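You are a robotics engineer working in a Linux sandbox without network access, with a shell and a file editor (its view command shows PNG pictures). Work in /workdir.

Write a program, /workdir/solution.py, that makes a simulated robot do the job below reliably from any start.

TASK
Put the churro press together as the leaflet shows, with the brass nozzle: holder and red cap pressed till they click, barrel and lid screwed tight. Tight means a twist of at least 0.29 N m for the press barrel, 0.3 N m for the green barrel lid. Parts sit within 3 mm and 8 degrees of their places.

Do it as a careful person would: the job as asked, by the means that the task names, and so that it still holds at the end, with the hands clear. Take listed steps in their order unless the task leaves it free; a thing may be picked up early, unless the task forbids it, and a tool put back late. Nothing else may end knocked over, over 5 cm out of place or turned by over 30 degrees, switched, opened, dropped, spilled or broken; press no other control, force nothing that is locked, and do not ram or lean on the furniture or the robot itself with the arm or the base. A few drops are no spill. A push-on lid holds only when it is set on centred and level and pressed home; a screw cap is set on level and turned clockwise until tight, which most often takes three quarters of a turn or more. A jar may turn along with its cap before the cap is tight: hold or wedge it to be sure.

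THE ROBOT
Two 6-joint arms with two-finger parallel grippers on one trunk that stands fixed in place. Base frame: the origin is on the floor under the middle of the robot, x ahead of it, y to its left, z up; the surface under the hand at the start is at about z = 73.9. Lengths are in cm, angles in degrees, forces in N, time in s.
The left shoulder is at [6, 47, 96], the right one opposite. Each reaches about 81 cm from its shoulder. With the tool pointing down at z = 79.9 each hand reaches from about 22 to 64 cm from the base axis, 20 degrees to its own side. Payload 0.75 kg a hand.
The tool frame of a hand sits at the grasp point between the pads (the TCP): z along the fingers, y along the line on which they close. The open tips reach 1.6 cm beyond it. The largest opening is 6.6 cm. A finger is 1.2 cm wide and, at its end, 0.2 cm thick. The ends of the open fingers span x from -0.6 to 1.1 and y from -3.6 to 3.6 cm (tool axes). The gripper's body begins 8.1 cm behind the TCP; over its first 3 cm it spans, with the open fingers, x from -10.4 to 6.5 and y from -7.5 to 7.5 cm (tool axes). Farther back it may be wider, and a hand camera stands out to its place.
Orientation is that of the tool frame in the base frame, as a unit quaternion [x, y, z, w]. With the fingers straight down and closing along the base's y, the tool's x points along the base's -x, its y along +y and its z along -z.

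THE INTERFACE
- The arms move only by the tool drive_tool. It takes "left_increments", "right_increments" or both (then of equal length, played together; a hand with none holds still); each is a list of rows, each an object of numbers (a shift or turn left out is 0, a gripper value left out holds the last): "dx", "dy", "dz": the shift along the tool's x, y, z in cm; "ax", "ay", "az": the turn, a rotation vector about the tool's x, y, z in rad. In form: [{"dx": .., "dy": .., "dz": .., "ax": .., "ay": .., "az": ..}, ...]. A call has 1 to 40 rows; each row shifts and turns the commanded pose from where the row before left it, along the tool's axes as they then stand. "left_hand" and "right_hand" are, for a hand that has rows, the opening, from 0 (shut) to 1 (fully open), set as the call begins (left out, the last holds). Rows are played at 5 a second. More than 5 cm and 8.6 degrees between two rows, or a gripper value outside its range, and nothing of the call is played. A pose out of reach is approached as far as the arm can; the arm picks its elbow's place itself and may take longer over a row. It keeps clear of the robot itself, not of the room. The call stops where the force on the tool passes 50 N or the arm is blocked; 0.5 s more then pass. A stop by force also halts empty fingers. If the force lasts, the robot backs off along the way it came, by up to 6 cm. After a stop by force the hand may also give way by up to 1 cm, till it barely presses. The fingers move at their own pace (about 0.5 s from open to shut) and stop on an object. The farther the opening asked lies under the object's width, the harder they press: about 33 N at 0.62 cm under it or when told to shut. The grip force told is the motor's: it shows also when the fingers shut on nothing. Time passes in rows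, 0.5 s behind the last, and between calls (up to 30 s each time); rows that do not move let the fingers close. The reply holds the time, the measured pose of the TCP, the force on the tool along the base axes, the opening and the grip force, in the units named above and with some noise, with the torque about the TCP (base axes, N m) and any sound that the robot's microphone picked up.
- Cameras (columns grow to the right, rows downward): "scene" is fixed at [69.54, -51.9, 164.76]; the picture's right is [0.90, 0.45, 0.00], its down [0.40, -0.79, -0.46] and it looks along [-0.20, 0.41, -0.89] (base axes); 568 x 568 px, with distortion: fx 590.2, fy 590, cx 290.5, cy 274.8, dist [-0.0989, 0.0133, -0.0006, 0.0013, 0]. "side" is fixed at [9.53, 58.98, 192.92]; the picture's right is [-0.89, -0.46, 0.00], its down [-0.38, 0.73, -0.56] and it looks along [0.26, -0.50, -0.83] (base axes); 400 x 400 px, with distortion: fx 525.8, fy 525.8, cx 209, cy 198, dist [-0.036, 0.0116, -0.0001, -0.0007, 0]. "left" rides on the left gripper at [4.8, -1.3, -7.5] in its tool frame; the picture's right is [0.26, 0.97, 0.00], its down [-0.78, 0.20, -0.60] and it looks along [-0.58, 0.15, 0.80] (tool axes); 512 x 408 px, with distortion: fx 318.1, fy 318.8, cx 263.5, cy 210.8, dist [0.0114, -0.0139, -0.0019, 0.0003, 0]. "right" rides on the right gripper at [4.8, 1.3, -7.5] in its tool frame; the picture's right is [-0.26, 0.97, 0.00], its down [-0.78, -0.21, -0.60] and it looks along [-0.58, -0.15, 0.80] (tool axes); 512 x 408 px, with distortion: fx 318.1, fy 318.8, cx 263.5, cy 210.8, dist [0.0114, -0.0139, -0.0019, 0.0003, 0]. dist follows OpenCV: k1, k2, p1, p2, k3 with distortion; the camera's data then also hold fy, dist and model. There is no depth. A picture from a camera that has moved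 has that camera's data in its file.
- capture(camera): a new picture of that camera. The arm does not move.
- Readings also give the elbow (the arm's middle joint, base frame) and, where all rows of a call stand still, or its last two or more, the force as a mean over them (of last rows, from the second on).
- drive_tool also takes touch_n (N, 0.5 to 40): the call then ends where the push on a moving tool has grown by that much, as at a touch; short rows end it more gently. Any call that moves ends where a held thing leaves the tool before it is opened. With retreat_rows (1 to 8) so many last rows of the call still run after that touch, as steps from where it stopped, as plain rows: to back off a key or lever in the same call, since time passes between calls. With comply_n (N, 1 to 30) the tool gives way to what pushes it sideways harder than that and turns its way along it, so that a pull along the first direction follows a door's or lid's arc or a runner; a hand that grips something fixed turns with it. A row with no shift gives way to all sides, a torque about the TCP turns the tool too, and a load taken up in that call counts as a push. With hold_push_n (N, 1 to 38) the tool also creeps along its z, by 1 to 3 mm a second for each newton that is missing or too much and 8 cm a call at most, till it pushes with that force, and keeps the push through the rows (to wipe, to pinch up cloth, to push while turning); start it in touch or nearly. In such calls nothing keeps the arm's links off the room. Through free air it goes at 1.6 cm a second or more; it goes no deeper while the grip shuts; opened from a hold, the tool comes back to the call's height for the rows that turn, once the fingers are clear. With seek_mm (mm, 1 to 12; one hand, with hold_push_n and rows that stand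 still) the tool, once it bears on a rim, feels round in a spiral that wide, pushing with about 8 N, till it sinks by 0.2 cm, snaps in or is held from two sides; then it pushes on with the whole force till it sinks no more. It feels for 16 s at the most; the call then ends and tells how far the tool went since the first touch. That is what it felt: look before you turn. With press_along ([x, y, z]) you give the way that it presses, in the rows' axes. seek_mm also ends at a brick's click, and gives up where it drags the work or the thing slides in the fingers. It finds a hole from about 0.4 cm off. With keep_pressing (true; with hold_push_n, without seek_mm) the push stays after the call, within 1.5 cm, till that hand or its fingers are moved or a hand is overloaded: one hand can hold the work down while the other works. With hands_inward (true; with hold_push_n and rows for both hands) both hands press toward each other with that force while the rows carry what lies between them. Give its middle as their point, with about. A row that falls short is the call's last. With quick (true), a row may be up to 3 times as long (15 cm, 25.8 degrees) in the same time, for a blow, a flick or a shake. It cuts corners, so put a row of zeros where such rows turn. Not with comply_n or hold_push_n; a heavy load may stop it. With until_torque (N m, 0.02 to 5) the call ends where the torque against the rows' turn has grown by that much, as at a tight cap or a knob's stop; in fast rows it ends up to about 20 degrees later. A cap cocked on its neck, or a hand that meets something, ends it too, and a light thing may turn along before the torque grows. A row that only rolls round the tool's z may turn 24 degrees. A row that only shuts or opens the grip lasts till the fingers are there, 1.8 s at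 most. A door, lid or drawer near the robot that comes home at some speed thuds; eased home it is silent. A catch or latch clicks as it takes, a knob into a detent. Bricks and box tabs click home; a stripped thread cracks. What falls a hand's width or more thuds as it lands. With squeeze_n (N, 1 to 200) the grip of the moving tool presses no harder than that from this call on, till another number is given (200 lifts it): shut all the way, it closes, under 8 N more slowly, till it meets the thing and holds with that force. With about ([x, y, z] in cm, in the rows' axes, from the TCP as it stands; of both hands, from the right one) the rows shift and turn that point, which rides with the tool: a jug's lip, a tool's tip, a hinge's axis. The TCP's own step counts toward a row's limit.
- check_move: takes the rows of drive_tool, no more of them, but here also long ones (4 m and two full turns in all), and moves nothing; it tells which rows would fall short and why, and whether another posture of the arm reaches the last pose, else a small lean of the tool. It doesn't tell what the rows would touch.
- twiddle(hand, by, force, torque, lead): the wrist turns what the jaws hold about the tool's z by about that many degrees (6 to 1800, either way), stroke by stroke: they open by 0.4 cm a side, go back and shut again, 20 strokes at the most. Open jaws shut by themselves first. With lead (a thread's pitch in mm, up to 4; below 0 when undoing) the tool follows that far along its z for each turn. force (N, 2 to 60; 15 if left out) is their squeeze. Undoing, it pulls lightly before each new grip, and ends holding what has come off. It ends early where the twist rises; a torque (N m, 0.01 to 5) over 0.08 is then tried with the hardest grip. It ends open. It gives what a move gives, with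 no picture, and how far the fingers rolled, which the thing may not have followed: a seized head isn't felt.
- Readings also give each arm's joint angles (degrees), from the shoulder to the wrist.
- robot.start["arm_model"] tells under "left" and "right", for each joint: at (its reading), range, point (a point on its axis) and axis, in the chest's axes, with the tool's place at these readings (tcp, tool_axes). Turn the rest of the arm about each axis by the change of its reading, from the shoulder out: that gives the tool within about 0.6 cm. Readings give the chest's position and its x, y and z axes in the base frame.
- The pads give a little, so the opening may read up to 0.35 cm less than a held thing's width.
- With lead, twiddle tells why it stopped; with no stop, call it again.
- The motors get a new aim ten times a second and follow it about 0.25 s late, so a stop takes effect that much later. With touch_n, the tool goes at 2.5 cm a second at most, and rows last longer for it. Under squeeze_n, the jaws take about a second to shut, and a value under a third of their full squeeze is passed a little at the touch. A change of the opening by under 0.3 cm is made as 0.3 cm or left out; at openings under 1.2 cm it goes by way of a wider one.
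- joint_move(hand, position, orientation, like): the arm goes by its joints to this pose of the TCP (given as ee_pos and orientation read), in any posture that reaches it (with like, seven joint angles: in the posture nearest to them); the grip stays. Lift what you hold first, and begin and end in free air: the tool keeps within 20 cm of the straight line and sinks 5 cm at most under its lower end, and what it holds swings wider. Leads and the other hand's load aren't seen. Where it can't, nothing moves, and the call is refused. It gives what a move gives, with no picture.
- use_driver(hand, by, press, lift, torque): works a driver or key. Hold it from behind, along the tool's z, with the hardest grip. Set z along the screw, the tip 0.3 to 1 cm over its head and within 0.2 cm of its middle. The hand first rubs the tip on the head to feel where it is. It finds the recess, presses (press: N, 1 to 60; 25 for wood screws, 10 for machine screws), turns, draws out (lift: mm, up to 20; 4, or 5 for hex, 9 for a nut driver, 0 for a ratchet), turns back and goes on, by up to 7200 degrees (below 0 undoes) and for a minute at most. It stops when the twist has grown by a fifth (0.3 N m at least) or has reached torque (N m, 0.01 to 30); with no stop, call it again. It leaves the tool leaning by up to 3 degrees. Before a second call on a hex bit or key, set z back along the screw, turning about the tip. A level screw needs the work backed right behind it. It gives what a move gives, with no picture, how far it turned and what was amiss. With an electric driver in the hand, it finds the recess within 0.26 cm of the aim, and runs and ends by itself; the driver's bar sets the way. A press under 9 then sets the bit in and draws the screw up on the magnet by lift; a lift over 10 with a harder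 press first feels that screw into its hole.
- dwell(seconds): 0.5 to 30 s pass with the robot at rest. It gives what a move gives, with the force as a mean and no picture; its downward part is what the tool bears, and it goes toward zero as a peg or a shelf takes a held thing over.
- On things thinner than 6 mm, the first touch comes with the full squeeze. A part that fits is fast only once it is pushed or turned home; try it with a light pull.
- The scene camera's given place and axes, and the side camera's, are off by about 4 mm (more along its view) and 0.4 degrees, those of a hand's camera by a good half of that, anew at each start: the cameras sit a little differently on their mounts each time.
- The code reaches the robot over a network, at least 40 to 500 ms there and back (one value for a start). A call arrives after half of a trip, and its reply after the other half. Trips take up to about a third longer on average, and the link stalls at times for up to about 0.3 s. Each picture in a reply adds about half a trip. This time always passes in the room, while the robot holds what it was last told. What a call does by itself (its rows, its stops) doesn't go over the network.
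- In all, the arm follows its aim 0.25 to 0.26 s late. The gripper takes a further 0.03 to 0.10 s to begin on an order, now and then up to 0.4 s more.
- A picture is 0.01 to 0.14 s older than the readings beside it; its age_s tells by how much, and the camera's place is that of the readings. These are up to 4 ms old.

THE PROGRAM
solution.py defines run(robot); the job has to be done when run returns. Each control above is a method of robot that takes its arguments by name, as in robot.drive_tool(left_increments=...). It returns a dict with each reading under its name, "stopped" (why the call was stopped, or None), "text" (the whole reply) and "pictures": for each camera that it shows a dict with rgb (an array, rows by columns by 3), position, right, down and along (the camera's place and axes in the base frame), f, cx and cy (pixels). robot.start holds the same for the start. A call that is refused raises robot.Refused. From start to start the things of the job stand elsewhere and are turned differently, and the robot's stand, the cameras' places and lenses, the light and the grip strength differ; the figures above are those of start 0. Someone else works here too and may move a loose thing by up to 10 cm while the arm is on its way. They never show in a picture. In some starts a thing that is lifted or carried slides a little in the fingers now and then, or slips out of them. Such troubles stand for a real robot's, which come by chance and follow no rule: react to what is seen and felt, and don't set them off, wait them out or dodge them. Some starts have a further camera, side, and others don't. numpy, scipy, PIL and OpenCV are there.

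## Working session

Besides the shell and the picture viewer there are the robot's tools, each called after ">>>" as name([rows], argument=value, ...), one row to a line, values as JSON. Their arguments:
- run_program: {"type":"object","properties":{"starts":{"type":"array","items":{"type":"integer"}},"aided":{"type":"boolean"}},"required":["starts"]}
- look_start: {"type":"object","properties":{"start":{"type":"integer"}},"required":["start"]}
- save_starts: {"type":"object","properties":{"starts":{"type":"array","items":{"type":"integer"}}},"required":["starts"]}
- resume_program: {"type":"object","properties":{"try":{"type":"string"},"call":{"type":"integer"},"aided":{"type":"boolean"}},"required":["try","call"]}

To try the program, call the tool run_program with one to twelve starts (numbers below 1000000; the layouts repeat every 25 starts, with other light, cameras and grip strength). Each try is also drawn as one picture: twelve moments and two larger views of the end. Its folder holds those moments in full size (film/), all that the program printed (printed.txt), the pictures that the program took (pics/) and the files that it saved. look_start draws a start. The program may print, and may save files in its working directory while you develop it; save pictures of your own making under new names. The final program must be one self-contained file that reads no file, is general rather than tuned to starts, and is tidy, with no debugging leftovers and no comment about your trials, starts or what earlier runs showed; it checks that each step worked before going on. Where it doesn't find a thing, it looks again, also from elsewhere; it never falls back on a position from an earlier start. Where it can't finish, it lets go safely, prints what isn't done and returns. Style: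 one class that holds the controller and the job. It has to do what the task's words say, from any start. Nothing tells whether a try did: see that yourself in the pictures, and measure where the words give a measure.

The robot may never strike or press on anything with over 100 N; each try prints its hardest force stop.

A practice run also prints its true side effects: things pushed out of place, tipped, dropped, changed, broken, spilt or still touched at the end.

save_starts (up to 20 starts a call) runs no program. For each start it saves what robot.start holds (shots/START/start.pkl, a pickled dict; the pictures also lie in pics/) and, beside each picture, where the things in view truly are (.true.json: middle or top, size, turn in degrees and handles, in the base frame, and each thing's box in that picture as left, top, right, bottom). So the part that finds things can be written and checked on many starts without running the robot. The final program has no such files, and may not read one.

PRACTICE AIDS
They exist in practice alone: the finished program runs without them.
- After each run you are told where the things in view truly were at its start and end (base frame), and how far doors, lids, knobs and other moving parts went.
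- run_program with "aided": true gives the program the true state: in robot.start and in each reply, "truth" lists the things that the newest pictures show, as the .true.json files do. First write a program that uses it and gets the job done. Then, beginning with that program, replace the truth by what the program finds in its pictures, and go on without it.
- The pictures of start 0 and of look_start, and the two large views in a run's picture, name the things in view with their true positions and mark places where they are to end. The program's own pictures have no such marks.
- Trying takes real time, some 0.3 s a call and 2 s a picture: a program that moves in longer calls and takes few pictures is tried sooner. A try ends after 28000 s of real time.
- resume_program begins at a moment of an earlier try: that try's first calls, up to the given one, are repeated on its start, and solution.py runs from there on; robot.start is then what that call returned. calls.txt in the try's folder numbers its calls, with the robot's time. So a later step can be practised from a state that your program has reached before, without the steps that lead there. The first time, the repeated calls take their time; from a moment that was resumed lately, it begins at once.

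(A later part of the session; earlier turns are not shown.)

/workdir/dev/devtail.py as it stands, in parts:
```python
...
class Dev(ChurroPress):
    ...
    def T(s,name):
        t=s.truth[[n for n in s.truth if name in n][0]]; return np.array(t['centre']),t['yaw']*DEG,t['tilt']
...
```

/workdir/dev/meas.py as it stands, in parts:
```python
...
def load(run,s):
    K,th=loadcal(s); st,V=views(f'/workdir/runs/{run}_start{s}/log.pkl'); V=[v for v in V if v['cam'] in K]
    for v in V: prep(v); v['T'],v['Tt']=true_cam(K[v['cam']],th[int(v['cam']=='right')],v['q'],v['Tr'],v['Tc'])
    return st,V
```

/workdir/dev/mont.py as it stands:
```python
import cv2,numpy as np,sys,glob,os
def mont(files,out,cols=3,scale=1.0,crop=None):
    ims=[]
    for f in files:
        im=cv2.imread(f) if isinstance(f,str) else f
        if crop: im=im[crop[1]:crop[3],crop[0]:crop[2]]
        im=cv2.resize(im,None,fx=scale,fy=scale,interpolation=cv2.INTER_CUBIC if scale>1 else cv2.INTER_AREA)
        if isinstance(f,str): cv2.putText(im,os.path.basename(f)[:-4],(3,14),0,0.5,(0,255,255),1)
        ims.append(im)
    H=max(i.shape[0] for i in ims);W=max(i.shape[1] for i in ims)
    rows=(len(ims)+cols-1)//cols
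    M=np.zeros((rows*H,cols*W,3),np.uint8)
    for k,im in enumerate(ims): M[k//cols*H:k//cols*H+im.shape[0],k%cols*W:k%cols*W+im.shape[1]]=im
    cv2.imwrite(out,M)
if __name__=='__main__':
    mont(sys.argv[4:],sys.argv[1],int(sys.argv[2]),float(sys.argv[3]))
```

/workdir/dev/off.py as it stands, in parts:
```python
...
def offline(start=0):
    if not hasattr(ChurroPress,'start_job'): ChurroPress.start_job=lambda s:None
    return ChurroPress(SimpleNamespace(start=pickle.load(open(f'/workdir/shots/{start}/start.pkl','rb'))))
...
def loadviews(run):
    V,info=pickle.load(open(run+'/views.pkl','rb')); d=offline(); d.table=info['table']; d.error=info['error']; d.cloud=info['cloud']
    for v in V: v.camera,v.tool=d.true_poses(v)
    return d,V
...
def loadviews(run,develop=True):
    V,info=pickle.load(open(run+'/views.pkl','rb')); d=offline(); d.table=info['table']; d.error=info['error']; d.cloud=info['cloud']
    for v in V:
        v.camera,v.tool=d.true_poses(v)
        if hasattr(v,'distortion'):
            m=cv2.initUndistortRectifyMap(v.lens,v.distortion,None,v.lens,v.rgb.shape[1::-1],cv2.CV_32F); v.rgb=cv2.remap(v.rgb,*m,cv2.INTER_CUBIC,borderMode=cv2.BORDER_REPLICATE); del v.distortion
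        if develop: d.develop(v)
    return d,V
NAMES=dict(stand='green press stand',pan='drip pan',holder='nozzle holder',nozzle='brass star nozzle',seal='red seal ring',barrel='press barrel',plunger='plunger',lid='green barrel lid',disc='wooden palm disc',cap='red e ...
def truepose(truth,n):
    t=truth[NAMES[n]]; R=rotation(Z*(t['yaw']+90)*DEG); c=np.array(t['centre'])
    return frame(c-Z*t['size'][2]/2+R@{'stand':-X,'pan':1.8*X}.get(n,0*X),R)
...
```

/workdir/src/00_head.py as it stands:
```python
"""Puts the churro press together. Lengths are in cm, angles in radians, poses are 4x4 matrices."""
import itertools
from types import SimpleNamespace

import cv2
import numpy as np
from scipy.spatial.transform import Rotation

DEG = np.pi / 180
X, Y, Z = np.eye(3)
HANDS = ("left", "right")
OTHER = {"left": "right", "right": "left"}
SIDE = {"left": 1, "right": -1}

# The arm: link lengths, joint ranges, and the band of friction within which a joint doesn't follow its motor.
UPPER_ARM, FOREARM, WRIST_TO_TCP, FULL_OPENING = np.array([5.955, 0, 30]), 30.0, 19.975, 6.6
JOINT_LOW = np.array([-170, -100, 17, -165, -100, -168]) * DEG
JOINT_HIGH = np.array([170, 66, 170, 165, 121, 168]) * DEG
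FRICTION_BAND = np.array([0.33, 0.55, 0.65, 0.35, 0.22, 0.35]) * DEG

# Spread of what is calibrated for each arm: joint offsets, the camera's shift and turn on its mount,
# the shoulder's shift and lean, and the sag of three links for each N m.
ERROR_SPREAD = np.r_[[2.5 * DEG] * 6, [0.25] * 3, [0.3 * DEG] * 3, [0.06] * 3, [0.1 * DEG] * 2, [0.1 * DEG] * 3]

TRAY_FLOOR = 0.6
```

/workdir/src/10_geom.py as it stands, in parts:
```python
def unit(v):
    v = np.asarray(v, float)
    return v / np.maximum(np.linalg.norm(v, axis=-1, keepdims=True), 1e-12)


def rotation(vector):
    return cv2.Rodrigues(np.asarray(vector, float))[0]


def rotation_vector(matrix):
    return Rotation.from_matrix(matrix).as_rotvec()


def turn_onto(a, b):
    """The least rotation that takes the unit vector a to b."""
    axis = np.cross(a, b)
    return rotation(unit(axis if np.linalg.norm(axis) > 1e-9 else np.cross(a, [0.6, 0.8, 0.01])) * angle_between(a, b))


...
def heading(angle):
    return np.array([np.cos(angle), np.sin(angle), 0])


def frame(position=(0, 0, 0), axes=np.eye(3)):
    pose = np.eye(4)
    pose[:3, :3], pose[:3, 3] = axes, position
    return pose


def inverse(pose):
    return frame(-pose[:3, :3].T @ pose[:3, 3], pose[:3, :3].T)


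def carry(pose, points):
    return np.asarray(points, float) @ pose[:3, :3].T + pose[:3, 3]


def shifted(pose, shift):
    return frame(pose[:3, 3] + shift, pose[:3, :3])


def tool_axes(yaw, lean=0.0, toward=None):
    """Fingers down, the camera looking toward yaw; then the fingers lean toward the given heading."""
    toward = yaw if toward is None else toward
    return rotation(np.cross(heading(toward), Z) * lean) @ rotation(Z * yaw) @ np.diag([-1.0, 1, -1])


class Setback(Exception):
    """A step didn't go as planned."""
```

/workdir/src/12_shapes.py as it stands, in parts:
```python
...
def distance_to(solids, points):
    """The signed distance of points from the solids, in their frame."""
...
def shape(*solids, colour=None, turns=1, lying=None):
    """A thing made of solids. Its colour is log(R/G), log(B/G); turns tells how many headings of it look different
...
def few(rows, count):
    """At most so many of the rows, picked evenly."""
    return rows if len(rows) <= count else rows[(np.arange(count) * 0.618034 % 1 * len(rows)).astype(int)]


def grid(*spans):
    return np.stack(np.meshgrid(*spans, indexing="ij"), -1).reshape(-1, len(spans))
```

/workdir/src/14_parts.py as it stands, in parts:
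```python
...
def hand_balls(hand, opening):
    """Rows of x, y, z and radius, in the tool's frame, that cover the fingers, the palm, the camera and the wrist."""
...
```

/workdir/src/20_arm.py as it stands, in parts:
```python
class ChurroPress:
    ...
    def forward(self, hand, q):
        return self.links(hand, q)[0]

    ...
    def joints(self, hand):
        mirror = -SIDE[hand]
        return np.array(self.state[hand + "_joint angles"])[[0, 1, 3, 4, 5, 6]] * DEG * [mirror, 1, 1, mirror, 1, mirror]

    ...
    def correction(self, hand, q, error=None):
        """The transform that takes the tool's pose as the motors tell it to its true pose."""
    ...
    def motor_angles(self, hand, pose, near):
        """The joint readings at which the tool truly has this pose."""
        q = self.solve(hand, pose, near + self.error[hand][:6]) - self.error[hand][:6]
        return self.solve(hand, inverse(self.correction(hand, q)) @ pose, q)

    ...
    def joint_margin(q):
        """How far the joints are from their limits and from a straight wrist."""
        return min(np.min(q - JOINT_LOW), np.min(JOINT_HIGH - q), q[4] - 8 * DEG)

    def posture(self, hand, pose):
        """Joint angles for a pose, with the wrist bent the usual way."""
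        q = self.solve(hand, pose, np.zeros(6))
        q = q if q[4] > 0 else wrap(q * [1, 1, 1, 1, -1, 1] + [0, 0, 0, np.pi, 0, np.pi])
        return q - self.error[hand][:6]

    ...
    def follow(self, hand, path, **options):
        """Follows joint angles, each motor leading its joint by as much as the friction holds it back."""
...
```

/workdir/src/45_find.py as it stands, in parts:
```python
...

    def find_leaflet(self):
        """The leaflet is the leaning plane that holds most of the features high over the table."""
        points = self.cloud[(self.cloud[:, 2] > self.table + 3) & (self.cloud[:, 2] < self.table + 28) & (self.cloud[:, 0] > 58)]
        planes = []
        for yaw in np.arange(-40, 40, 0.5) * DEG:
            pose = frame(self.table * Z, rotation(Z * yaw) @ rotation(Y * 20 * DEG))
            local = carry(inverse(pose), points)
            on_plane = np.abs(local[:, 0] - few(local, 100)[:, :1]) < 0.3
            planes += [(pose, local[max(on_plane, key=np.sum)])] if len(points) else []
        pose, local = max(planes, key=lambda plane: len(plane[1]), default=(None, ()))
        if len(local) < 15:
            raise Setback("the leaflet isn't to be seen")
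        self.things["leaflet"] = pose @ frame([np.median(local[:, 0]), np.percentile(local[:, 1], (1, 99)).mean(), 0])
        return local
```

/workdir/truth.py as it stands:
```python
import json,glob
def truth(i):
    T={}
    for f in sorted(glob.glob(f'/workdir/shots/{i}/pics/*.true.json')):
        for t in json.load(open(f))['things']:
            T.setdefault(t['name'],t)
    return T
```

View /workdir/pics/a.png

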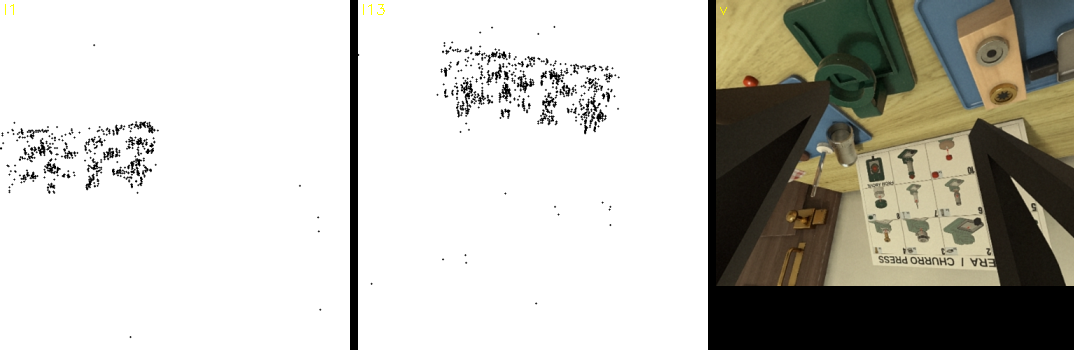

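```bash
cd /workdir && python3 - <<'E'
p='src/45_find.py'; s=open(p).read()
s=s[:s.index("    def find_leaflet")]+'''    def find_leaflet(self):
        """The leaflet is the steep plane that holds most of the features high over the table."""
        points = self.cloud - self.table * Z
        points = points[(points[:, 2] > 3) & (points[:, 2] < 28) & (points[:, 0] > 58) & (points[:, 0] < 90)]
        basis, dice = np.c_[np.ones(len(points)), points[:, 1:]], np.random.default_rng(0)
        trios = [dice.choice(len(points), 3, replace=False) for _ in range(200 if len(points) > 3 else 0)]
        on_plane = max((np.abs(basis @ np.linalg.lstsq(basis[trio], points[trio, 0], rcond=None)[0] - points[:, 0]) < 0.3
                        for trio in trios), key=np.sum, default=np.zeros(1))
        if on_plane.sum() < 15:
            raise Setback("the leaflet isn't to be seen")
        x, slant, lean = np.linalg.lstsq(basis[on_plane], points[on_plane, 0], rcond=None)[0]
        y = np.percentile(points[on_plane, 1], (1, 99)).mean()
        axes = rotation(-Z * np.arctan(slant)) @ rotation(Y * np.arctan(lean))
        self.things["leaflet"] = frame([x + slant * y, y, self.table], axes)
'''
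open(p,'w').write(s)
E
cat > /tmp/a.py <<'E'
exec(open('/workdir/dev/off.py').read())
for s in (1,3,7,8,10,11,13,14,15,22):
    d,V=loadviews(f'runs/012_start{s}',False); T=V[-1].truth; d.things=pickle.load(open(f'ck/things{s}.pkl','rb'))
    d.find_leaflet(); P=d.things['leaflet']; B=d.things['barrel']
    print(s,P[:3,3],np.round([np.arctan2(P[1,0],P[0,0])/DEG,np.arccos(P[2,2])/DEG],1),[(t['centre'],t['yaw']) for n,t in T.items() if 'leaf' in n],'barrel',B[:3,3],B[:3,2])
    pickle.dump(d.things,open(f'ck/things{s}.pkl','wb'))
E
python3 /tmp/a.py
```

```text
1 [66.64 23.74 73.78] [ 1. 30.] [([75.9, 24.7, 87.0], -89.0)] barrel [56.8   2.53 74.42] [-0.  0.  1.]
3 [69.61  4.24 74.26] [ 0.1 30.1] [([79.7, 3.7, 87.6], -90.0)] barrel [ 62.51 -18.04  77.64] [-0.83  0.55  0.02]
7 [64.05  8.55 74.32] [ 1.7 30.3] [([74.1, 9.0, 87.5], -88.0)] barrel [53.47 -5.13 74.85] [ 0. -0.  1.]
8 [72.8   2.54 74.66] [-5.9 29.9] [] barrel [ 56.69 -17.26  78.14] [0.8  0.6  0.02]
10 [67.85  7.15 74.8 ] [ 2.9 30. ] [([77.8, 7.1, 88.1], -87.0)] barrel [ 49.65 -11.42  78.28] [ 0.67 -0.74 -0.04]
11 [69.1   7.83 74.94] [ 5.4 30.1] [([79.1, 7.1, 88.2], -85.0)] barrel [ 58.69 -11.39  75.61] [-0.  0.  1.]
13 [72.07  1.34 73.84] [-2.7 30.2] [([81.4, 1.5, 87.2], -93.0)] barrel [ 57.73 -11.19  77.28] [ 0.83 -0.55  0.02]
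14 [ 63.17 -15.4   74.22] [ 1.3 30.2] [([73.3, -15.8, 87.6], -89.0)] barrel [ 56.97 -21.04  77.61] [-0.98 -0.17 -0.04]
15 [72.46 -4.4  73.78] [-2. 30.] [([82.6, -4.8, 87.0], -92.0)] barrel [ 58.46 -23.64  74.48] [-0.01  0.    1.  ]
22 [66.62 17.   74.94] [-1.2 30.2] [([76.7, 16.4, 88.2], -91.0)] barrel [47.66 -4.63 78.36] [ 0.87 -0.49 -0.04]
```

```bash
cd /workdir && python3 - <<'E'
p='src/00_head.py'; s=open(p).read()
s=s.replace("import itertools\n","import itertools\nfrom collections import namedtuple\n")
s+='''
# The leaflet's steps. A part sits on another, so high over that one's underside, and first meets the press so far above
# its seat. It is gripped where it has this width, with the fingertips at this level and with this squeeze (N).
Step = namedtuple("Step", "on height entry width tips squeeze")
STEPS = dict(
    pan=Step("stand", 1.62, 0.75, 2.0, 0.9, 200),
    holder=Step("stand", 6.9, 1.8, 4.8, 2.1, 200),
    nozzle=Step("holder", -0.45, 3.85, 3.6, 4.0, 200),
    seal=Step("holder", 3.4, 0.85, 4.7, 0.2, 2),
    barrel=Step("holder", 2.0, 2.3, 4.9, 8.5, 200),
    plunger=Step("holder", 4.3, 9.2, 1.2, 9.6, 200),
    lid=Step("barrel", 10.2, 5.8, 5.75, 0.25, 200),
    disc=Step("plunger", 11.3, 2.4, 5.6, 0.25, 200),
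    cap=Step("plunger", 12.9, 0.8, 2.2, 0.25, 200))
'''
open(p,'w').write(s)
p='src/10_geom.py'; s=open(p).read()
s=s.replace('''def tool_axes(''','''def backed(pose, distance):
    """A tool's pose, drawn back along its fingers."""
    return shifted(pose, -distance * pose[:3, 2])


def spun(pose, angle):
    return pose @ frame(axes=rotation(Z * angle))


def tool_axes(''')
open(p,'w').write(s)
E
cat > src/50_plan.py <<'E'

    # ------------------------------------------------------------------ planning

    def gaps(self, points, skip=()):
        """How far points lie from the table and the things on it."""
        flat = points.reshape(-1, 3)
        gaps = flat[:, 2] - self.table
        for name, pose in self.things.items():
            part = self.parts[name]
            near = np.flatnonzero(np.linalg.norm(flat - carry(pose, part.middle), axis=1) < part.size + 8)
            if len(near) and name not in skip:
                gaps[near] = np.minimum(gaps[near], distance_to(part.solids, carry(inverse(pose), flat[near])))
        return gaps.reshape(points.shape[:-1])

    def clearance(self, hand, poses, opening, load=None):
        """The gaps round the hand, and round what it holds, with one row for each of its poses."""
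        balls = hand_balls(hand, opening)
        if load:
            points = carry(load.pose, few(self.parts[load.name].edges[:, :3], 120))
            balls = np.vstack([balls, np.c_[points, np.zeros(len(points))]])
        return self.gaps(np.array([carry(pose, balls[:, :3]) for pose in poses])) - balls[:, 3]

    def leeway(self, hand, pose):
        """How far a pose keeps the arm from its limits, a straight elbow and a straight wrist."""
        q = self.posture(hand, pose)
        return min(self.joint_margin(q), (q[2] - JOINT_LOW[2]) / 4, q[4] - 16 * DEG)

    def strain(self, hand, poses, opening):
        """How awkward a row of poses is for an arm. It is infinite where one is out of reach or touches something."""
        leeway = min(self.leeway(hand, pose) for pose in poses)
        if leeway < 2 * DEG:
            return np.inf
        q, gaps = np.array([self.posture(hand, pose) for pose in poses]), self.clearance(hand, poses, opening)
        if gaps.min() < 0 or np.ptp(q, axis=0).max() > 70 * DEG:
            return np.inf
        room = 1 + hand_balls(hand, opening)[:, 3]
        crowding = (room ** 2 * np.maximum(1 - gaps / room, 0) ** 2).max(0).sum()
        return 3 * DEG / leeway + 0.08 * (q[:, [3, 5]] ** 2).sum(1).mean() + 0.25 * crowding

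    def within_reach(self, hand, pose, least=0):
        """The pose, drawn toward the shoulder as far as is needed to reach it; None if that doesn't help."""
        inward = unit((self.shoulder[hand] - pose[:3, 3]) * [1, 1, 0])
        nearer = (shifted(pose, inward * gone) for gone in range(least, 25))
        return next((pose for pose in nearer if self.leeway(hand, pose) > 2 * DEG), None)

    def sweep(self, hand, stops, pitch):
        """Joint angles that lead from the arm's posture through the given ones, each about a pitch from the last."""
        path = [self.joints(hand)]
        for q in stops:
            poses = [self.forward(hand, path[-1] + (q - path[-1]) * s) for s in np.linspace(0, 1, 5)]
            steps = [inverse(a) @ b for a, b in zip(poses, poses[1:])]
            length = sum(max(np.linalg.norm(s[:3, 3]), 30 * np.linalg.norm(rotation_vector(s[:3, :3]))) for s in steps)
            shares = np.linspace(0, 1, int(length / pitch) + 2)[1:]
            path += list(path[-1] + np.outer(shares - 0.11 * np.sin(2 * np.pi * shares), q - path[-1]))
        return path[1:]

    def travel(self, hand, goal):
        """Goes to a pose by the lowest way that keeps the hand and its load clear of things."""
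        start, ways = self.tool(hand), []
        for height, inward in [(-10, 0), *itertools.product((14, 20, 26, 32, 38, 44), (0, 10))]:
            vias = [self.within_reach(hand, shifted(pose, Z * max(self.table + height - pose[2, 3], 0)), inward)
                    for pose in (start, goal) if inward or self.table + height > pose[2, 3]]
            stops = [self.motor_angles(hand, pose, self.posture(hand, pose)) for pose in [*vias, goal] if pose is not None]
            if self.joint_margin(stops[-1]) < -2 * DEG:
                raise Setback(f"the {hand} arm can't reach {goal[:3, 3].round(1)}")
            poses = np.array([start] + [self.correction(hand, q) @ self.forward(hand, q) for q in self.sweep(hand, stops, 1.5)])
            gaps = self.clearance(hand, poses, self.opening(hand), self.held[hand]).min(1)
            near_ends = [gaps[end] - 0.2 + 0.15 * np.linalg.norm(poses[:, :3, 3] - poses[end, :3, 3], axis=1) for end in (0, -1)]
            ways.append(((gaps - np.minimum(np.minimum(*near_ends), 3)).min(), gaps.min() - min(gaps[0], 0.3), stops))
            if ways[-1][0] >= 0:
                break
        _, gap, stops = max(ways, key=lambda way: way[0])
        if gap < -0.2:
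            raise Setback(f"the {hand} arm has no clear way to {goal[:3, 3].round(1)}")
        stopped = self.follow(hand, self.sweep(hand, stops, 2.2 if self.held[hand] else 2.8))
        if stopped:
            raise Setback(f"the {hand} arm stopped: {stopped}")

    def seat(self, name):
        """Where a part belongs."""
        step, stand = STEPS[name], self.things["stand"]
        place = carry(self.things[step.on], [-0.95 * (name == "pan"), 0, step.height])
        return frame(place, rotation(Z * np.arctan2(stand[1, 0], stand[0, 0])))

    def ways_in(self, name):
        """The rows of poses by which a part can come to its seat: the pan from the side, the others from above."""
        seat, over = self.seat(name), Z * STEPS[name].entry
        if name == "pan":
            return [[seat @ frame(over + [-0.5, side, 0.6]), seat @ frame(over + [-0.5, 0, 0.6]), seat] for side in (9.5, -9.5)]
        spins = np.arange(0, 360, 180 if name == "holder" else 15) * DEG
        return [[shifted(spun(seat, spin), over + 1.2 * Z), spun(seat, spin)] for spin in spins]

    def best_way(self, hand, name, grasp, ways):
        """Of the ways that a part can go, the one that is easiest with this grasp: its strain and the part's poses."""
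        opening = min(STEPS[name].width + 1, FULL_OPENING)
        return min(((self.strain(hand, [pose @ grasp for pose in way], opening), way) for way in ways), key=lambda pair: pair[0])

    def grasps(self, name):
        """The ways to grip a part as it rests: the tool's pose in the part's frame, with its spin and lean."""
        pose, tips = self.things[name], STEPS[name].tips
        if pose[2, 2] > 0.7:
            for spin, lean in grid(np.arange(0, 360, 180 if name == "pan" else 15), (0, 10, 20, 30, 40, -10, -20, -30)) * DEG:
                axes = tool_axes(spin, lean)
                contact = [-6.6 * (name == "pan"), 0, tips + 0.5 * np.cos(lean) + 0.5 * abs(np.sin(lean))]
                yield frame(contact - axes @ [0.3, 0, 1.1], axes), spin, lean
        else:
            across = np.arctan2(pose[2, 1], pose[2, 0])
            for spin, lean in grid((across, across + np.pi), np.r_[30:130:10, -30:-130:-10] * DEG):
                axes = tool_axes(spin, lean)
                yield frame(6 * Z - axes @ [0.3, 0, 0.6], axes), spin, lean

    def plan(self, name, ways):
        """The hand and the grasp with which a part is best taken and brought along one of the ways, or None."""
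        opening, lift = min(STEPS[name].width + 2, FULL_OPENING), Z * (5 if name == "nozzle" else 2.5)
        plans, onward = [], {}
        for hand, (grasp, spin, lean) in itertools.product(HANDS, self.grasps(name)):
            tool, key = self.things[name] @ grasp, (hand, lean, spin * (self.parts[name].turns > 1))
            cost = self.strain(hand, [backed(tool, 6.5), backed(tool, 2), tool, shifted(tool, lift)], opening)
            if cost < np.inf and key not in onward:
                onward[key] = self.best_way(hand, name, grasp, ways)[0]
            if cost < np.inf and onward[key] < np.inf:
                plans.append(SimpleNamespace(hand=hand, grasp=grasp, opening=opening, lift=lift, lean=lean,
                                             cost=cost + onward[key] + 1.5 * abs(lean)))
        return min(plans, key=lambda plan: plan.cost, default=None)

    def stand_route(self):
        """The places by which the stand's ring goes, clear of the trays, to where both hands reach it from above."""
        stand = self.things["stand"]
        rim = few(self.parts["stand"].solids[0].edges[:, :3], 70) @ stand[:3, :3].T * [1, 1, 0] + 0.9 * Z

        def tightness(places):
            return (np.maximum(0.9 - self.gaps(places[:, None] + rim, skip=("stand",)).min(1), 0) ** 2)

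        sites = grid(np.arange(28.4, 32, 0.3), np.arange(-4, 1, 0.5), stand[2:3, 3])
        site = sites[(20 * tightness(sites) + np.linalg.norm(sites[:, :2] - SITE, axis=1)).argmin()]
        routes = [np.array([stand[:3, 3], via, site])
                  for via in grid(np.arange(27.5, 45), stand[1, 3] + np.arange(-4, 4.1, 0.5), stand[2:3, 3])]
        return min(routes, key=lambda route: sum(np.linalg.norm(b - a) * (1 + 10 * tightness(np.linspace(a, b, 12)).mean())
                                                 for a, b in zip(route, route[1:])))

    def stand_grasp(self, route):
        """The hand, and its pose in the stand's frame, that can best draw the stand by its ring's wall."""
        stand, plans = self.things["stand"], []
        for hand, (bearing, spin, lean) in itertools.product(HANDS, grid((-55, -45, 45, 55), (-90, 90), range(-40, 41, 5)) * DEG):
            axes = tool_axes(bearing + spin, lean)
            grasp = frame(3.1 * heading(bearing) + 7.7 * Z - axes @ [0.3, 0, 0.3], axes)
            poses = [shifted(stand @ grasp, place - route[0]) for place in route]
            cost = self.strain(hand, [backed(poses[0], 6), poses[0]], 2.8) + abs(lean)
            if all(self.leeway(hand, pose) > 8 * DEG for pose in poses[1:] + [backed(poses[-1], 6)]):
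                plans.append((cost, hand, grasp, lean, bearing))
        cost, hand, grasp, *rest = min(plans, key=lambda plan: plan[0], default=(np.inf, None, None))
        if cost == np.inf:
            raise Setback("no hand reaches the stand")
        return hand, grasp, cost, np.array(rest) / DEG
E
python3 - <<'E'
p='/workdir/src/00_head.py'; s=open(p).read()
s=s.replace("TRAY_FLOOR = 0.6\n","TRAY_FLOOR = 0.6\nSITE = np.array([29.5, -2.5])  # Both hands reach this place from straight above, up to the press's height.\n")
open(p,'w').write(s)
E
cat > dev/plantest.py <<'E'
exec(open('/workdir/dev/off.py').read())
from truth import truth
import os,time
def world(s):
    d=offline(s); T=truth(s); d.table=T['green press stand']['foot_top_z'][0]
    if os.path.exists(f'ck/things{s}.pkl'):
        d.things=pickle.load(open(f'ck/things{s}.pkl','rb')); d.table=d.things['platform'][2,3]
    else:
        d.things={n:truepose(T,n) for n in NAMES if NAMES[n] in T}; d.things['platform']=frame(d.table*Z)
        b=T['press barrel']
        if b['tilt']>45:
            a=heading({17:39,21:-56}[s]*DEG); d.things['barrel']=frame(np.array(b['centre'])-5.75*a,turn_onto(Z,a))
        L=T.get('churro press leaflet')
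        if L: R=rotation(Z*(L['yaw']+90)*DEG); d.things['leaflet']=frame([L['centre'][0]-10,L['centre'][1],d.table],R@rotation(Y*30*DEG))
    return d
if __name__=='__main__':
  for s in map(int,sys.argv[1:]):
    d=world(s); t0=time.time(); r=d.stand_route()
    try: h,g,c,rest=d.stand_grasp(r); out='%s %.1f %s'%(h[0],c,rest.astype(int))
    except Setback as e: out='NONE'
    d.things['stand']=shifted(d.things['stand'],r[-1]-r[0]); o=[]
    for n in STEPS:
        p=d.plan(n,d.ways_in(n)); o.append('%s %s%d %.1f'%(n[:3],p.hand[0],round(p.lean/DEG),p.cost) if p else n[:3]+' NONE'); d.things[n]=d.seat(n)
    print(s,'%.0fs'%(time.time()-t0),r[1:,:2].round(1).tolist(),out,'|'.join(o),flush=True)
E
export OMP_NUM_THREADS=1 OPENBLAS_NUM_THREADS=1; (python3 dev/plantest.py $(seq 0 12) > /tmp/o1 & python3 dev/plantest.py $(seq 13 24) > /tmp/o2; wait; cat /tmp/o1 /tmp/o2)
```

```text
0 6s [[41.5, -3.9], [29.6, -2.5]] r 1.1 [ 10 -55] pan l0 3.5|hol r-20 2.1|noz l-30 3.0|sea l-20 3.2|bar r10 0.8|plu r10 0.9|lid r10 3.0|dis r10 3.1|cap r-30 3.1
1 5s [[28.5, 14.6], [29.6, -2.5]] l 0.7 [ 0 55] pan l-10 4.8|hol l10 2.5|noz l-30 2.8|sea l-20 3.0|bar l30 1.4|plu r30 1.4|lid r10 2.6|dis r10 2.4|cap r-30 3.5
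2 5s [[32.5, -0.8], [29.6, -2.5]] l 0.8 [ 0 55] pan l0 3.6|hol r10 2.1|noz l-30 3.0|sea l-20 3.6|bar r20 1.1|plu r20 1.1|lid r10 3.5|dis r10 3.1|cap r-20 3.6
3 6s [[41.5, -1.7], [29.6, -2.5]] NONE pan l-10 4.8|hol r-10 2.0|noz l-30 4.0|sea l10 2.7|bar r50 2.6|plu r10 0.9|lid r0 2.6|dis r10 2.3|cap r-30 3.0
4 6s [[30.5, -0.6], [29.0, -2.0]] l 1.2 [10 55] pan l0 3.7|hol r-10 2.1|noz l-30 2.7|sea l-20 3.6|bar r10 0.8|plu r10 0.9|lid r-10 3.5|dis r-10 3.0|cap r-30 3.7
5 5s [[37.5, -2.3], [29.6, -2.5]] r 1.8 [ 20 -55] pan l0 3.6|hol r-20 2.2|noz l-30 2.7|sea l-20 3.6|bar r20 1.1|plu r20 1.1|lid r-10 3.6|dis r10 3.2|cap r-20 3.3
6 6s [[43.5, -1.6], [29.6, -2.5]] r 1.4 [ 20 -55] pan l0 3.5|hol r-10 2.2|noz l-30 2.9|sea l-20 3.2|bar r10 0.9|plu r10 0.9|lid r10 3.0|dis r10 3.1|cap r-20 3.3
7 6s [[29.5, 7.5], [30.2, -0.5]] l 0.9 [ 5 55] pan l0 3.4|hol r10 2.3|noz l-30 3.6|sea l-20 2.9|bar r20 1.1|plu r20 1.1|lid r10 2.6|dis r10 2.3|cap r-30 3.1
8 6s [[39.5, 2.5], [29.6, -2.5]] l 1.1 [10 45] pan l-10 5.0|hol r10 2.2|noz l-30 3.0|sea l10 2.9|bar NONE|plu r10 1.0|lid r0 2.6|dis r10 2.4|cap r-30 3.2
9 6s [[35.5, -3.3], [29.6, -2.5]] r 1.3 [ 14 -55] pan l0 3.7|hol r-20 2.1|noz l-30 2.7|sea l-20 3.6|bar r10 0.8|plu r10 0.9|lid r-10 3.5|dis r-20 3.2|cap r-30 3.8
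10 6s [[31.5, -1.7], [29.6, -2.5]] l 1.4 [14 55] pan l0 3.7|hol r-10 2.1|noz l-30 2.7|sea l-10 2.9|bar r-90 4.5|plu r10 0.9|lid r0 2.5|dis r10 2.4|cap r-30 3.4
11 6s [[34.5, 2.3], [29.6, -2.5]] l 1.2 [14 55] pan l0 3.7|hol r-10 2.2|noz l-30 2.7|sea l10 2.8|bar r20 1.1|plu r20 1.1|lid r10 2.7|dis r0 2.1|cap r-30 3.7
12 6s [[31.5, 0.4], [29.6, -2.5]] l 1.2 [14 55] pan l0 3.5|hol r-10 2.2|noz l-30 2.9|sea l-20 3.2|bar r20 1.1|plu r10 0.9|lid r10 3.0|dis r10 3.1|cap r-20 3.5
13 5s [[34.5, -0.7], [29.6, -2.5]] l 1.0 [10 55] pan l0 4.5|hol r10 2.2|noz l-30 4.0|sea l-10 2.9|bar NONE|plu r20 1.1|lid r0 2.4|dis r10 2.5|cap r-30 3.2
14 6s [[32.5, -3.8], [29.0, -2.5]] r 1.0 [  5 -55] pan l0 3.6|hol r-20 2.0|noz l-30 3.0|sea l10 2.7|bar r-80 3.1|plu r10 0.8|lid r0 2.5|dis r10 2.3|cap r-30 3.1
15 6s [[41.5, -5.3], [29.6, -2.5]] r 1.2 [ 14 -45] pan l0 2.1|hol r-20 2.0|noz l-30 4.0|sea l10 3.1|bar r10 0.8|plu r10 0.8|lid r0 2.6|dis r0 2.3|cap r-30 3.4
16 5s [[41.5, -2.1], [29.6, -2.5]] NONE pan l0 3.5|hol r10 2.1|noz l-30 2.9|sea l-20 3.2|bar r20 1.1|plu r20 1.1|lid r10 3.0|dis r10 3.1|cap r-30 3.4
17 5s [[44.5, 4.5], [29.6, -2.5]] l 0.9 [ 5 55] pan l0 3.6|hol r10 2.1|noz l-30 2.8|sea l-20 3.5|bar NONE|plu r10 1.0|lid r0 1.9|dis r0 1.5|cap r-30 3.1
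18 5s [[32.5, -2.2], [29.6, -2.5]] r 1.2 [ 10 -45] pan l0 1.9|hol r-10 2.2|noz l-30 2.8|sea l-20 3.6|bar r20 1.1|plu r20 1.1|lid r10 3.5|dis r-20 3.2|cap r-20 4.0
19 5s [[32.5, 9.7], [29.6, -2.5]] l 0.8 [ 0 55] pan l0 3.5|hol r10 2.3|noz l-30 2.9|sea l-20 3.2|bar r40 1.7|plu r30 1.4|lid r10 3.0|dis r10 3.2|cap r-30 3.3
20 5s [[41.5, -1.5], [29.6, -2.5]] NONE pan l0 3.6|hol r20 2.3|noz l-30 3.1|sea l-20 3.2|bar r20 1.1|plu r10 0.9|lid r10 3.0|dis r10 3.2|cap r-20 3.3
21 6s [[29.5, 2.5], [29.0, -2.5]] l 1.5 [20 55] pan l0 3.7|hol r-10 2.1|noz l-30 2.7|sea l-20 3.6|bar NONE|plu r10 0.9|lid r10 3.5|dis r10 3.1|cap r-20 3.3
22 5s [[27.5, 9.4], [28.4, -4.0]] l 0.8 [ 0 55] pan NONE|hol r-10 2.5|noz l10 2.9|sea l-20 2.9|bar NONE|plu r10 1.0|lid r0 2.4|dis r10 2.5|cap r-30 3.0
23 5s [[34.5, 3.0], [29.6, -2.5]] l 1.0 [10 55] pan l0 3.6|hol r-10 2.3|noz l-30 2.9|sea l-20 3.6|bar r20 1.3|plu r10 0.9|lid r10 3.5|dis r10 3.2|cap r-20 3.3
24 5s [[31.5, 6.9], [29.6, -2.5]] l 0.9 [ 5 55] pan l0 3.5|hol r10 2.2|noz l-30 3.1|sea l-20 3.2|bar r20 1.2|plu r10 1.0|lid r10 3.0|dis r10 3.1|cap r-30 3.8
```

```bash
cd /workdir && python3 - <<'E'
p='src/50_plan.py'; s=open(p).read()
s=s.replace("""        room = 1 + hand_balls(hand, opening)[:, 3]
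        crowding = (room ** 2 * np.maximum(1 - gaps / room, 0) ** 2).max(0).sum()
""","""        balls = hand_balls(hand, opening)
        room = np.minimum(0.15 + 0.7 * (1.6 - balls[:, 2]), 1) + balls[:, 3] / 2
        crowding = (np.maximum(1 - gaps / room, 0) ** 2).max(0).sum()
""").replace("+ 0.25 * crowding","+ crowding")
open(p,'w').write(s)
E
cat > /tmp/a.py <<'E'
__name__='x'
exec(open('/workdir/dev/plantest.py').read())
for s in (3,16,20):
    d=world(s); route=d.stand_route(); stand=d.things['stand']; R=[]
    for hand, (bearing, spin, lean) in itertools.product(HANDS, grid((-55, -45, 45, 55), (-90, 90), range(-40, 41, 5)) * DEG):
        axes = tool_axes(bearing + spin, lean)
        grasp = frame(3.1 * heading(bearing) + 7.7 * Z - axes @ [0.3, 0, 0.3], axes)
        poses = [shifted(stand @ grasp, place - route[0]) for place in route]
        c=d.strain(hand, [backed(poses[0], 6), poses[0]], 2.8)
        if c<99: R.append((abs(lean),hand,np.round([bearing/DEG,spin/DEG,lean/DEG,c],1),d.posture(hand,poses[0]).round(2)/DEG,d.posture(hand,poses[-1])/DEG))
    for r in sorted(R,key=lambda r:r[0])[:2]: print(s,*r[1:])
d=world(22); r=d.stand_route(); d.things['stand']=shifted(d.things['stand'],r[-1]-r[0])
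for g,spin,lean in d.grasps('pan'):
    for w in d.ways_in('pan')[:1]:
        P=[p@g for p in w]; G=d.clearance('left',P,3); print(round(spin/DEG),round(lean/DEG),[round(d.leeway('left',p)/DEG) for p in P],G.min(1),G.argmin(1),P[0][:2,3])
E
python3 /tmp/a.py | head -14
```

```text
0 0 [20, 12, 12] [-0.12  0.8   0.8 ] [ 14  41 142] [19.24  4.14]
0 10 [20, 12, 12] [-0.12  0.2  -0.03] [ 11  41 142] [19.05  4.11]
0 20 [20, 12, 12] [-0.12 -0.12 -1.09] [ 11  17 142] [18.85  4.08]
0 30 [20, 12, 12] [-1.1 -1.1 -2.3] [142 142 142] [18.66  4.05]
0 40 [20, 12, 11] [-2.52 -2.52 -2.92] [142 142 142] [18.48  4.02]
0 -10 [19, 11, 11] [-0.1   0.92  0.04] [41 18 69] [19.43  4.17]
0 -20 [18, 10, 10] [ 0.26  0.26 -0.35] [26 18 96] [19.6  4.2]
0 -30 [18, 9, 8] [ 0.24 -0.26 -1.42] [ 26  18 123] [19.75  4.22]
180 0 [20, 12, 12] [-0.12  0.12 -0.1 ] [15 87 90] [18.65  4.05]
180 10 [19, 11, 11] [-0.12  0.78 -0.03] [ 60  87 142] [18.84  4.08]
180 20 [19, 10, 10] [ 0.16  0.54 -0.61] [ 84 142 142] [19.04  4.11]
180 30 [18, 9, 9] [ 0.58 -0.66 -1.86] [ 72 142 142] [19.23  4.14]
180 40 [17, 6, 4] [ 0.54 -2.16 -2.6 ] [ 72 142 142] [19.42  4.17]
180 -10 [20, 12, 12] [-0.12 -0.12 -0.12] [12 63 66] [18.47  4.02]
```

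```bash
cd /workdir && cat > /tmp/a.py <<'E'
__name__='x'
exec(open('/workdir/dev/plantest.py').read())
d=world(16); stand=d.things['stand']; hand='right'
for lean in np.arange(15,41,5)*DEG:
    bearing=-55*DEG; axes = tool_axes(bearing + 90*DEG, lean)
    g = stand@frame(3.1 * heading(bearing) + 7.7 * Z - axes @ [0.3, 0, 0.3], axes); P=[backed(g,6),g]; G=d.clearance(hand,P,2.8)
    print(round(lean/DEG),[round(d.leeway(hand,p)/DEG) for p in P],G.min(1),G.argmin(1),hand_balls(hand,2.8)[G.argmin(1)[1]],d.posture(hand,P[0])/DEG,d.posture(hand,g)/DEG)
E
python3 /tmp/a.py
```

```text
15 [-6, -9] [3.12 0.28] [ 2 14] [ 1.75  1.57 -1.38  0.  ] [39.94 69.11 11.23  0.02 84.66 -0.06] [39.94 74.62 11.23  0.02 79.16 -0.06]
20 [5, -6] [2.94 0.1 ] [ 2 14] [ 1.75  1.57 -1.38  0.  ] [39.93 56.9  36.45  0.02 66.65 -0.07] [39.94 72.27 16.69  0.02 71.04 -0.07]
25 [9, 4] [ 2.72 -0.08] [ 2 14] [ 1.75  1.57 -1.38  0.  ] [39.93 49.96 51.47  0.04 53.56 -0.08] [39.93 61.84 38.84  0.03 54.32 -0.08]
30 [11, 8] [ 2.48 -0.14] [ 2 14] [ 1.75  1.57 -1.38  0.  ] [39.93 45.45 62.11  0.05 42.44 -0.1 ] [39.93 57.2  49.63  0.05 43.17 -0.1 ]
35 [13, 10] [ 2.21 -0.18] [26 14] [ 1.75  1.57 -1.38  0.  ] [39.93 42.23 70.65  0.08 32.12 -0.13] [39.93 54.11 57.67  0.07 33.22 -0.12]
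40 [6, 8] [ 1.96 -0.2 ] [26 14] [ 1.75  1.57 -1.38  0.  ] [39.92 39.98 77.82  0.13 22.2  -0.18] [39.93 51.98 64.16  0.11 23.87 -0.16]
```

```bash
cd /workdir && python3 - <<'E'
p='src/50_plan.py'; s=open(p).read()
s=s[:s.index("    def stand_route")]+'''    def stand_route(self):
        """The poses by which the stand goes, clear of the trays, to where both hands reach it, and ends up square."""
        start, yaw = self.things["stand"][:3, 3], yaw_of(self.things["stand"])
        square, rim = np.pi * round(yaw / np.pi), few(self.parts["stand"].solids[0].edges[:, :3], 70) * [1, 1, 0] + 0.9 * Z

        def tightness(poses):
            return np.maximum(0.9 - self.gaps(np.array([carry(pose, rim) for pose in poses]), ("stand",)).min(1), 0) ** 2

        def route(via):
            corners = np.array([start, via, site])
            gone = np.cumsum(np.linalg.norm(np.diff(corners, axis=0, prepend=corners[:1]), axis=1))
            poses = [frame([np.interp(s, gone, column) for column in corners.T], rotation(Z * np.interp(s, (0, 12), (yaw, square))))
                     for s in np.linspace(0, gone[-1], int(gone[-1] / 0.7) + 2)]
            return gone[-1] + 7 * tightness(poses).sum(), poses

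        sites = grid(np.arange(28.4, 32, 0.3), np.arange(-4, 1, 0.5), start[2:])
        costs = 20 * tightness([frame(site, rotation(Z * square)) for site in sites]) + np.linalg.norm(sites[:, :2] - SITE, axis=1)
        site = sites[costs.argmin()]
        vias = grid(np.arange(27.5, 45, 1.5), start[1] + np.arange(-4, 4.1), start[2:])
        return min(map(route, vias), key=lambda pair: pair[0])[1]

    def stand_grasp(self, route):
        """The hand, and its pose in the stand's frame, that can best draw the stand by its ring's wall."""
        plans = []
        for hand, (bearing, spin, lean) in itertools.product(HANDS, grid((-55, -45, 45, 55), (-90, 90), range(-40, 41, 5)) * DEG):
            axes = tool_axes(bearing + spin, lean)
            grasp = frame(3.1 * heading(bearing) + 7.8 * Z - axes @ [0.3, 0, 0.6], axes)
            cost = sum(self.strain(hand, [backed(route[end] @ grasp, back) for back in (6, 0.6)], 2.6) for end in (0, -1))
            if cost < np.inf and min(self.leeway(hand, pose @ grasp) for pose in route) > 3 * DEG:
                plans.append((cost + abs(lean), hand, grasp))
        if not plans:
            raise Setback("no hand reaches the stand")
        return min(plans, key=lambda plan: plan[0])[1:]
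'''
s=s.replace("""        step, stand = STEPS[name], self.things["stand"]
        place = carry(self.things[step.on], [-0.95 * (name == "pan"), 0, step.height])
        return frame(place, rotation(Z * np.arctan2(stand[1, 0], stand[0, 0])))""","""        place = carry(self.things[STEPS[name].on], [-0.95 * (name == "pan"), 0, STEPS[name].height])
        return frame(place, rotation(Z * yaw_of(self.things["stand"])))""")
open(p,'w').write(s)
p='src/10_geom.py'; s=open(p).read()
s=s.replace('''def tool_axes(''','''def yaw_of(pose):
    return np.arctan2(pose[1, 0] - pose[0, 1], pose[0, 0] + pose[1, 1])


def tool_axes(''')
open(p,'w').write(s)
p='dev/plantest.py'; s=open(p).read()
s=s.replace("h,g,c,rest=d.stand_grasp(r); out='%s %.1f %s'%(h[0],c,rest.astype(int))","h,g=d.stand_grasp(r); out='%s%d'%(h[0],round(np.arccos(-g[2,2])/DEG))").replace("shifted(d.things['stand'],r[-1]-r[0])","r[-1]").replace("r[1:,:2].round(1).tolist()","r[-1][:2,3]").replace("'%s %s%d %.1f'%(n[:3],","'%s%d %.1f'%(").replace("'%.0fs'%(time.time()-t0),","")
open(p,'w').write(s)
E
export OMP_NUM_THREADS=1 OPENBLAS_NUM_THREADS=1; (python3 dev/plantest.py $(seq 0 12) > /tmp/o1 & python3 dev/plantest.py $(seq 13 24) > /tmp/o2; wait; cat /tmp/o1 /tmp/o2)
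```

```text
0 [29.6 -2.5] r10 l0 0.9|r0 0.4|l-20 1.8|l0 0.5|r10 0.8|r10 0.9|r0 1.3|r0 1.0|r0 0.5
1 [29.6 -2.5] l0 l0 0.9|l10 0.9|l0 0.7|l0 0.5|l30 1.4|r30 1.3|r10 1.5|r10 1.1|r0 0.5
2 [29.6 -2.5] l5 l0 1.0|r0 0.5|l10 1.3|l0 0.6|r20 1.1|r20 1.1|r0 1.3|r10 1.1|r0 0.8
3 [29.6 -2.5] NONE l0 1.2|r0 0.4|l10 1.3|l0 0.5|r40 2.5|r10 0.9|r0 1.3|r0 0.9|r0 0.5
4 [29.  -2.5] r10 l0 1.0|r0 0.4|l0 0.6|l0 0.6|r10 0.7|r10 0.8|r0 1.3|r0 0.9|r0 0.5
5 [29.6 -2.5] r20 l0 1.0|r10 0.6|l0 0.6|l0 0.7|r20 1.1|r10 1.0|r0 1.5|r10 1.2|r0 0.5
6 [29.6 -2.5] r15 l0 0.9|r10 0.7|l0 1.1|l0 0.5|r10 0.8|r10 0.8|r0 1.3|r0 1.0|r0 0.5
7 [29.9 -1. ] l5 l0 1.1|r10 0.8|l0 0.5|l0 0.5|r20 1.1|r10 0.9|r10 1.5|r0 1.1|r0 0.7
8 [29.6 -2.5] l10 l0 1.2|r0 0.6|l10 1.3|l0 0.5|bar NONE|r10 0.9|r0 1.4|r0 1.0|r0 0.5
9 [29.6 -2.5] r15 l0 1.0|r0 0.4|l0 0.5|l0 0.7|r10 0.8|r10 0.8|r0 1.3|r0 1.1|r0 0.5
10 [29.6 -2.5] l15 l0 1.0|r0 0.5|l0 0.6|l0 0.5|r-90 3.5|r10 0.8|r0 1.3|r0 0.9|r0 0.5
11 [29.6 -2.5] l15 l0 1.0|r0 0.6|l0 0.6|l0 0.5|r20 1.1|r20 1.0|r0 1.4|r0 0.9|r0 0.6
12 [29.6 -2.5] l10 l0 0.9|r0 0.5|l10 1.0|l0 0.5|r20 1.0|r10 0.8|r0 1.3|r0 1.0|r0 0.6
13 [29.6 -2.5] l5 l0 1.5|r0 0.5|l10 1.1|l0 0.5|bar NONE|r20 1.1|r0 1.3|r10 1.1|r0 0.5
14 [29.3 -2.5] r5 l0 1.0|r0 0.5|l10 1.4|l0 0.5|r-70 2.5|r10 0.7|r0 1.3|r0 0.9|r0 0.5
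15 [29.6 -2.5] r10 l0 1.4|r0 0.4|l-30 2.1|l0 0.6|r10 0.7|r10 0.7|r0 1.3|r0 0.9|r0 0.7
16 [29.6 -2.5] r25 l0 1.0|r0 0.5|l10 1.1|l0 0.5|r20 1.1|r20 1.1|r0 1.3|r10 1.1|r0 0.6
17 [29.6 -2.5] l5 l0 0.9|r0 0.5|l0 0.8|l0 0.6|bar NONE|r10 0.9|r0 1.4|r0 1.0|r0 0.5
18 [29.6 -2.5] r10 l0 1.2|r10 0.7|l0 0.6|l0 0.7|r20 1.0|r20 1.1|r0 1.4|r0 1.1|r10 1.3
19 [29.6 -2.5] l5 l0 0.9|r10 0.8|l10 1.1|l0 0.5|r40 1.7|r30 1.4|r0 1.4|r10 1.2|r0 0.5
20 [29.6 -2.5] l25 l0 0.9|r10 0.7|l-30 2.0|l0 0.5|r20 1.1|r10 0.9|r0 1.4|r10 1.2|r0 0.5
21 [28.7 -2.5] l20 l0 1.0|r0 0.5|l0 0.5|l0 0.6|bar NONE|r10 0.8|r0 1.3|r0 1.0|r0 0.5
22 [28.4 -0.5] l0 l0 0.9|r0 0.7|l0 0.6|l0 0.4|bar NONE|r20 1.0|r10 1.5|r10 1.2|r0 0.7
23 [29.6 -2.5] l10 l0 0.9|r10 0.8|l0 1.0|l0 0.7|r20 1.3|r10 0.9|r0 1.4|r10 1.2|r0 0.5
24 [29.6 -2.5] l5 l0 0.9|r0 0.6|l-20 1.9|l0 0.5|r20 1.1|r10 0.9|r0 1.3|r0 1.0|r0 0.5
```

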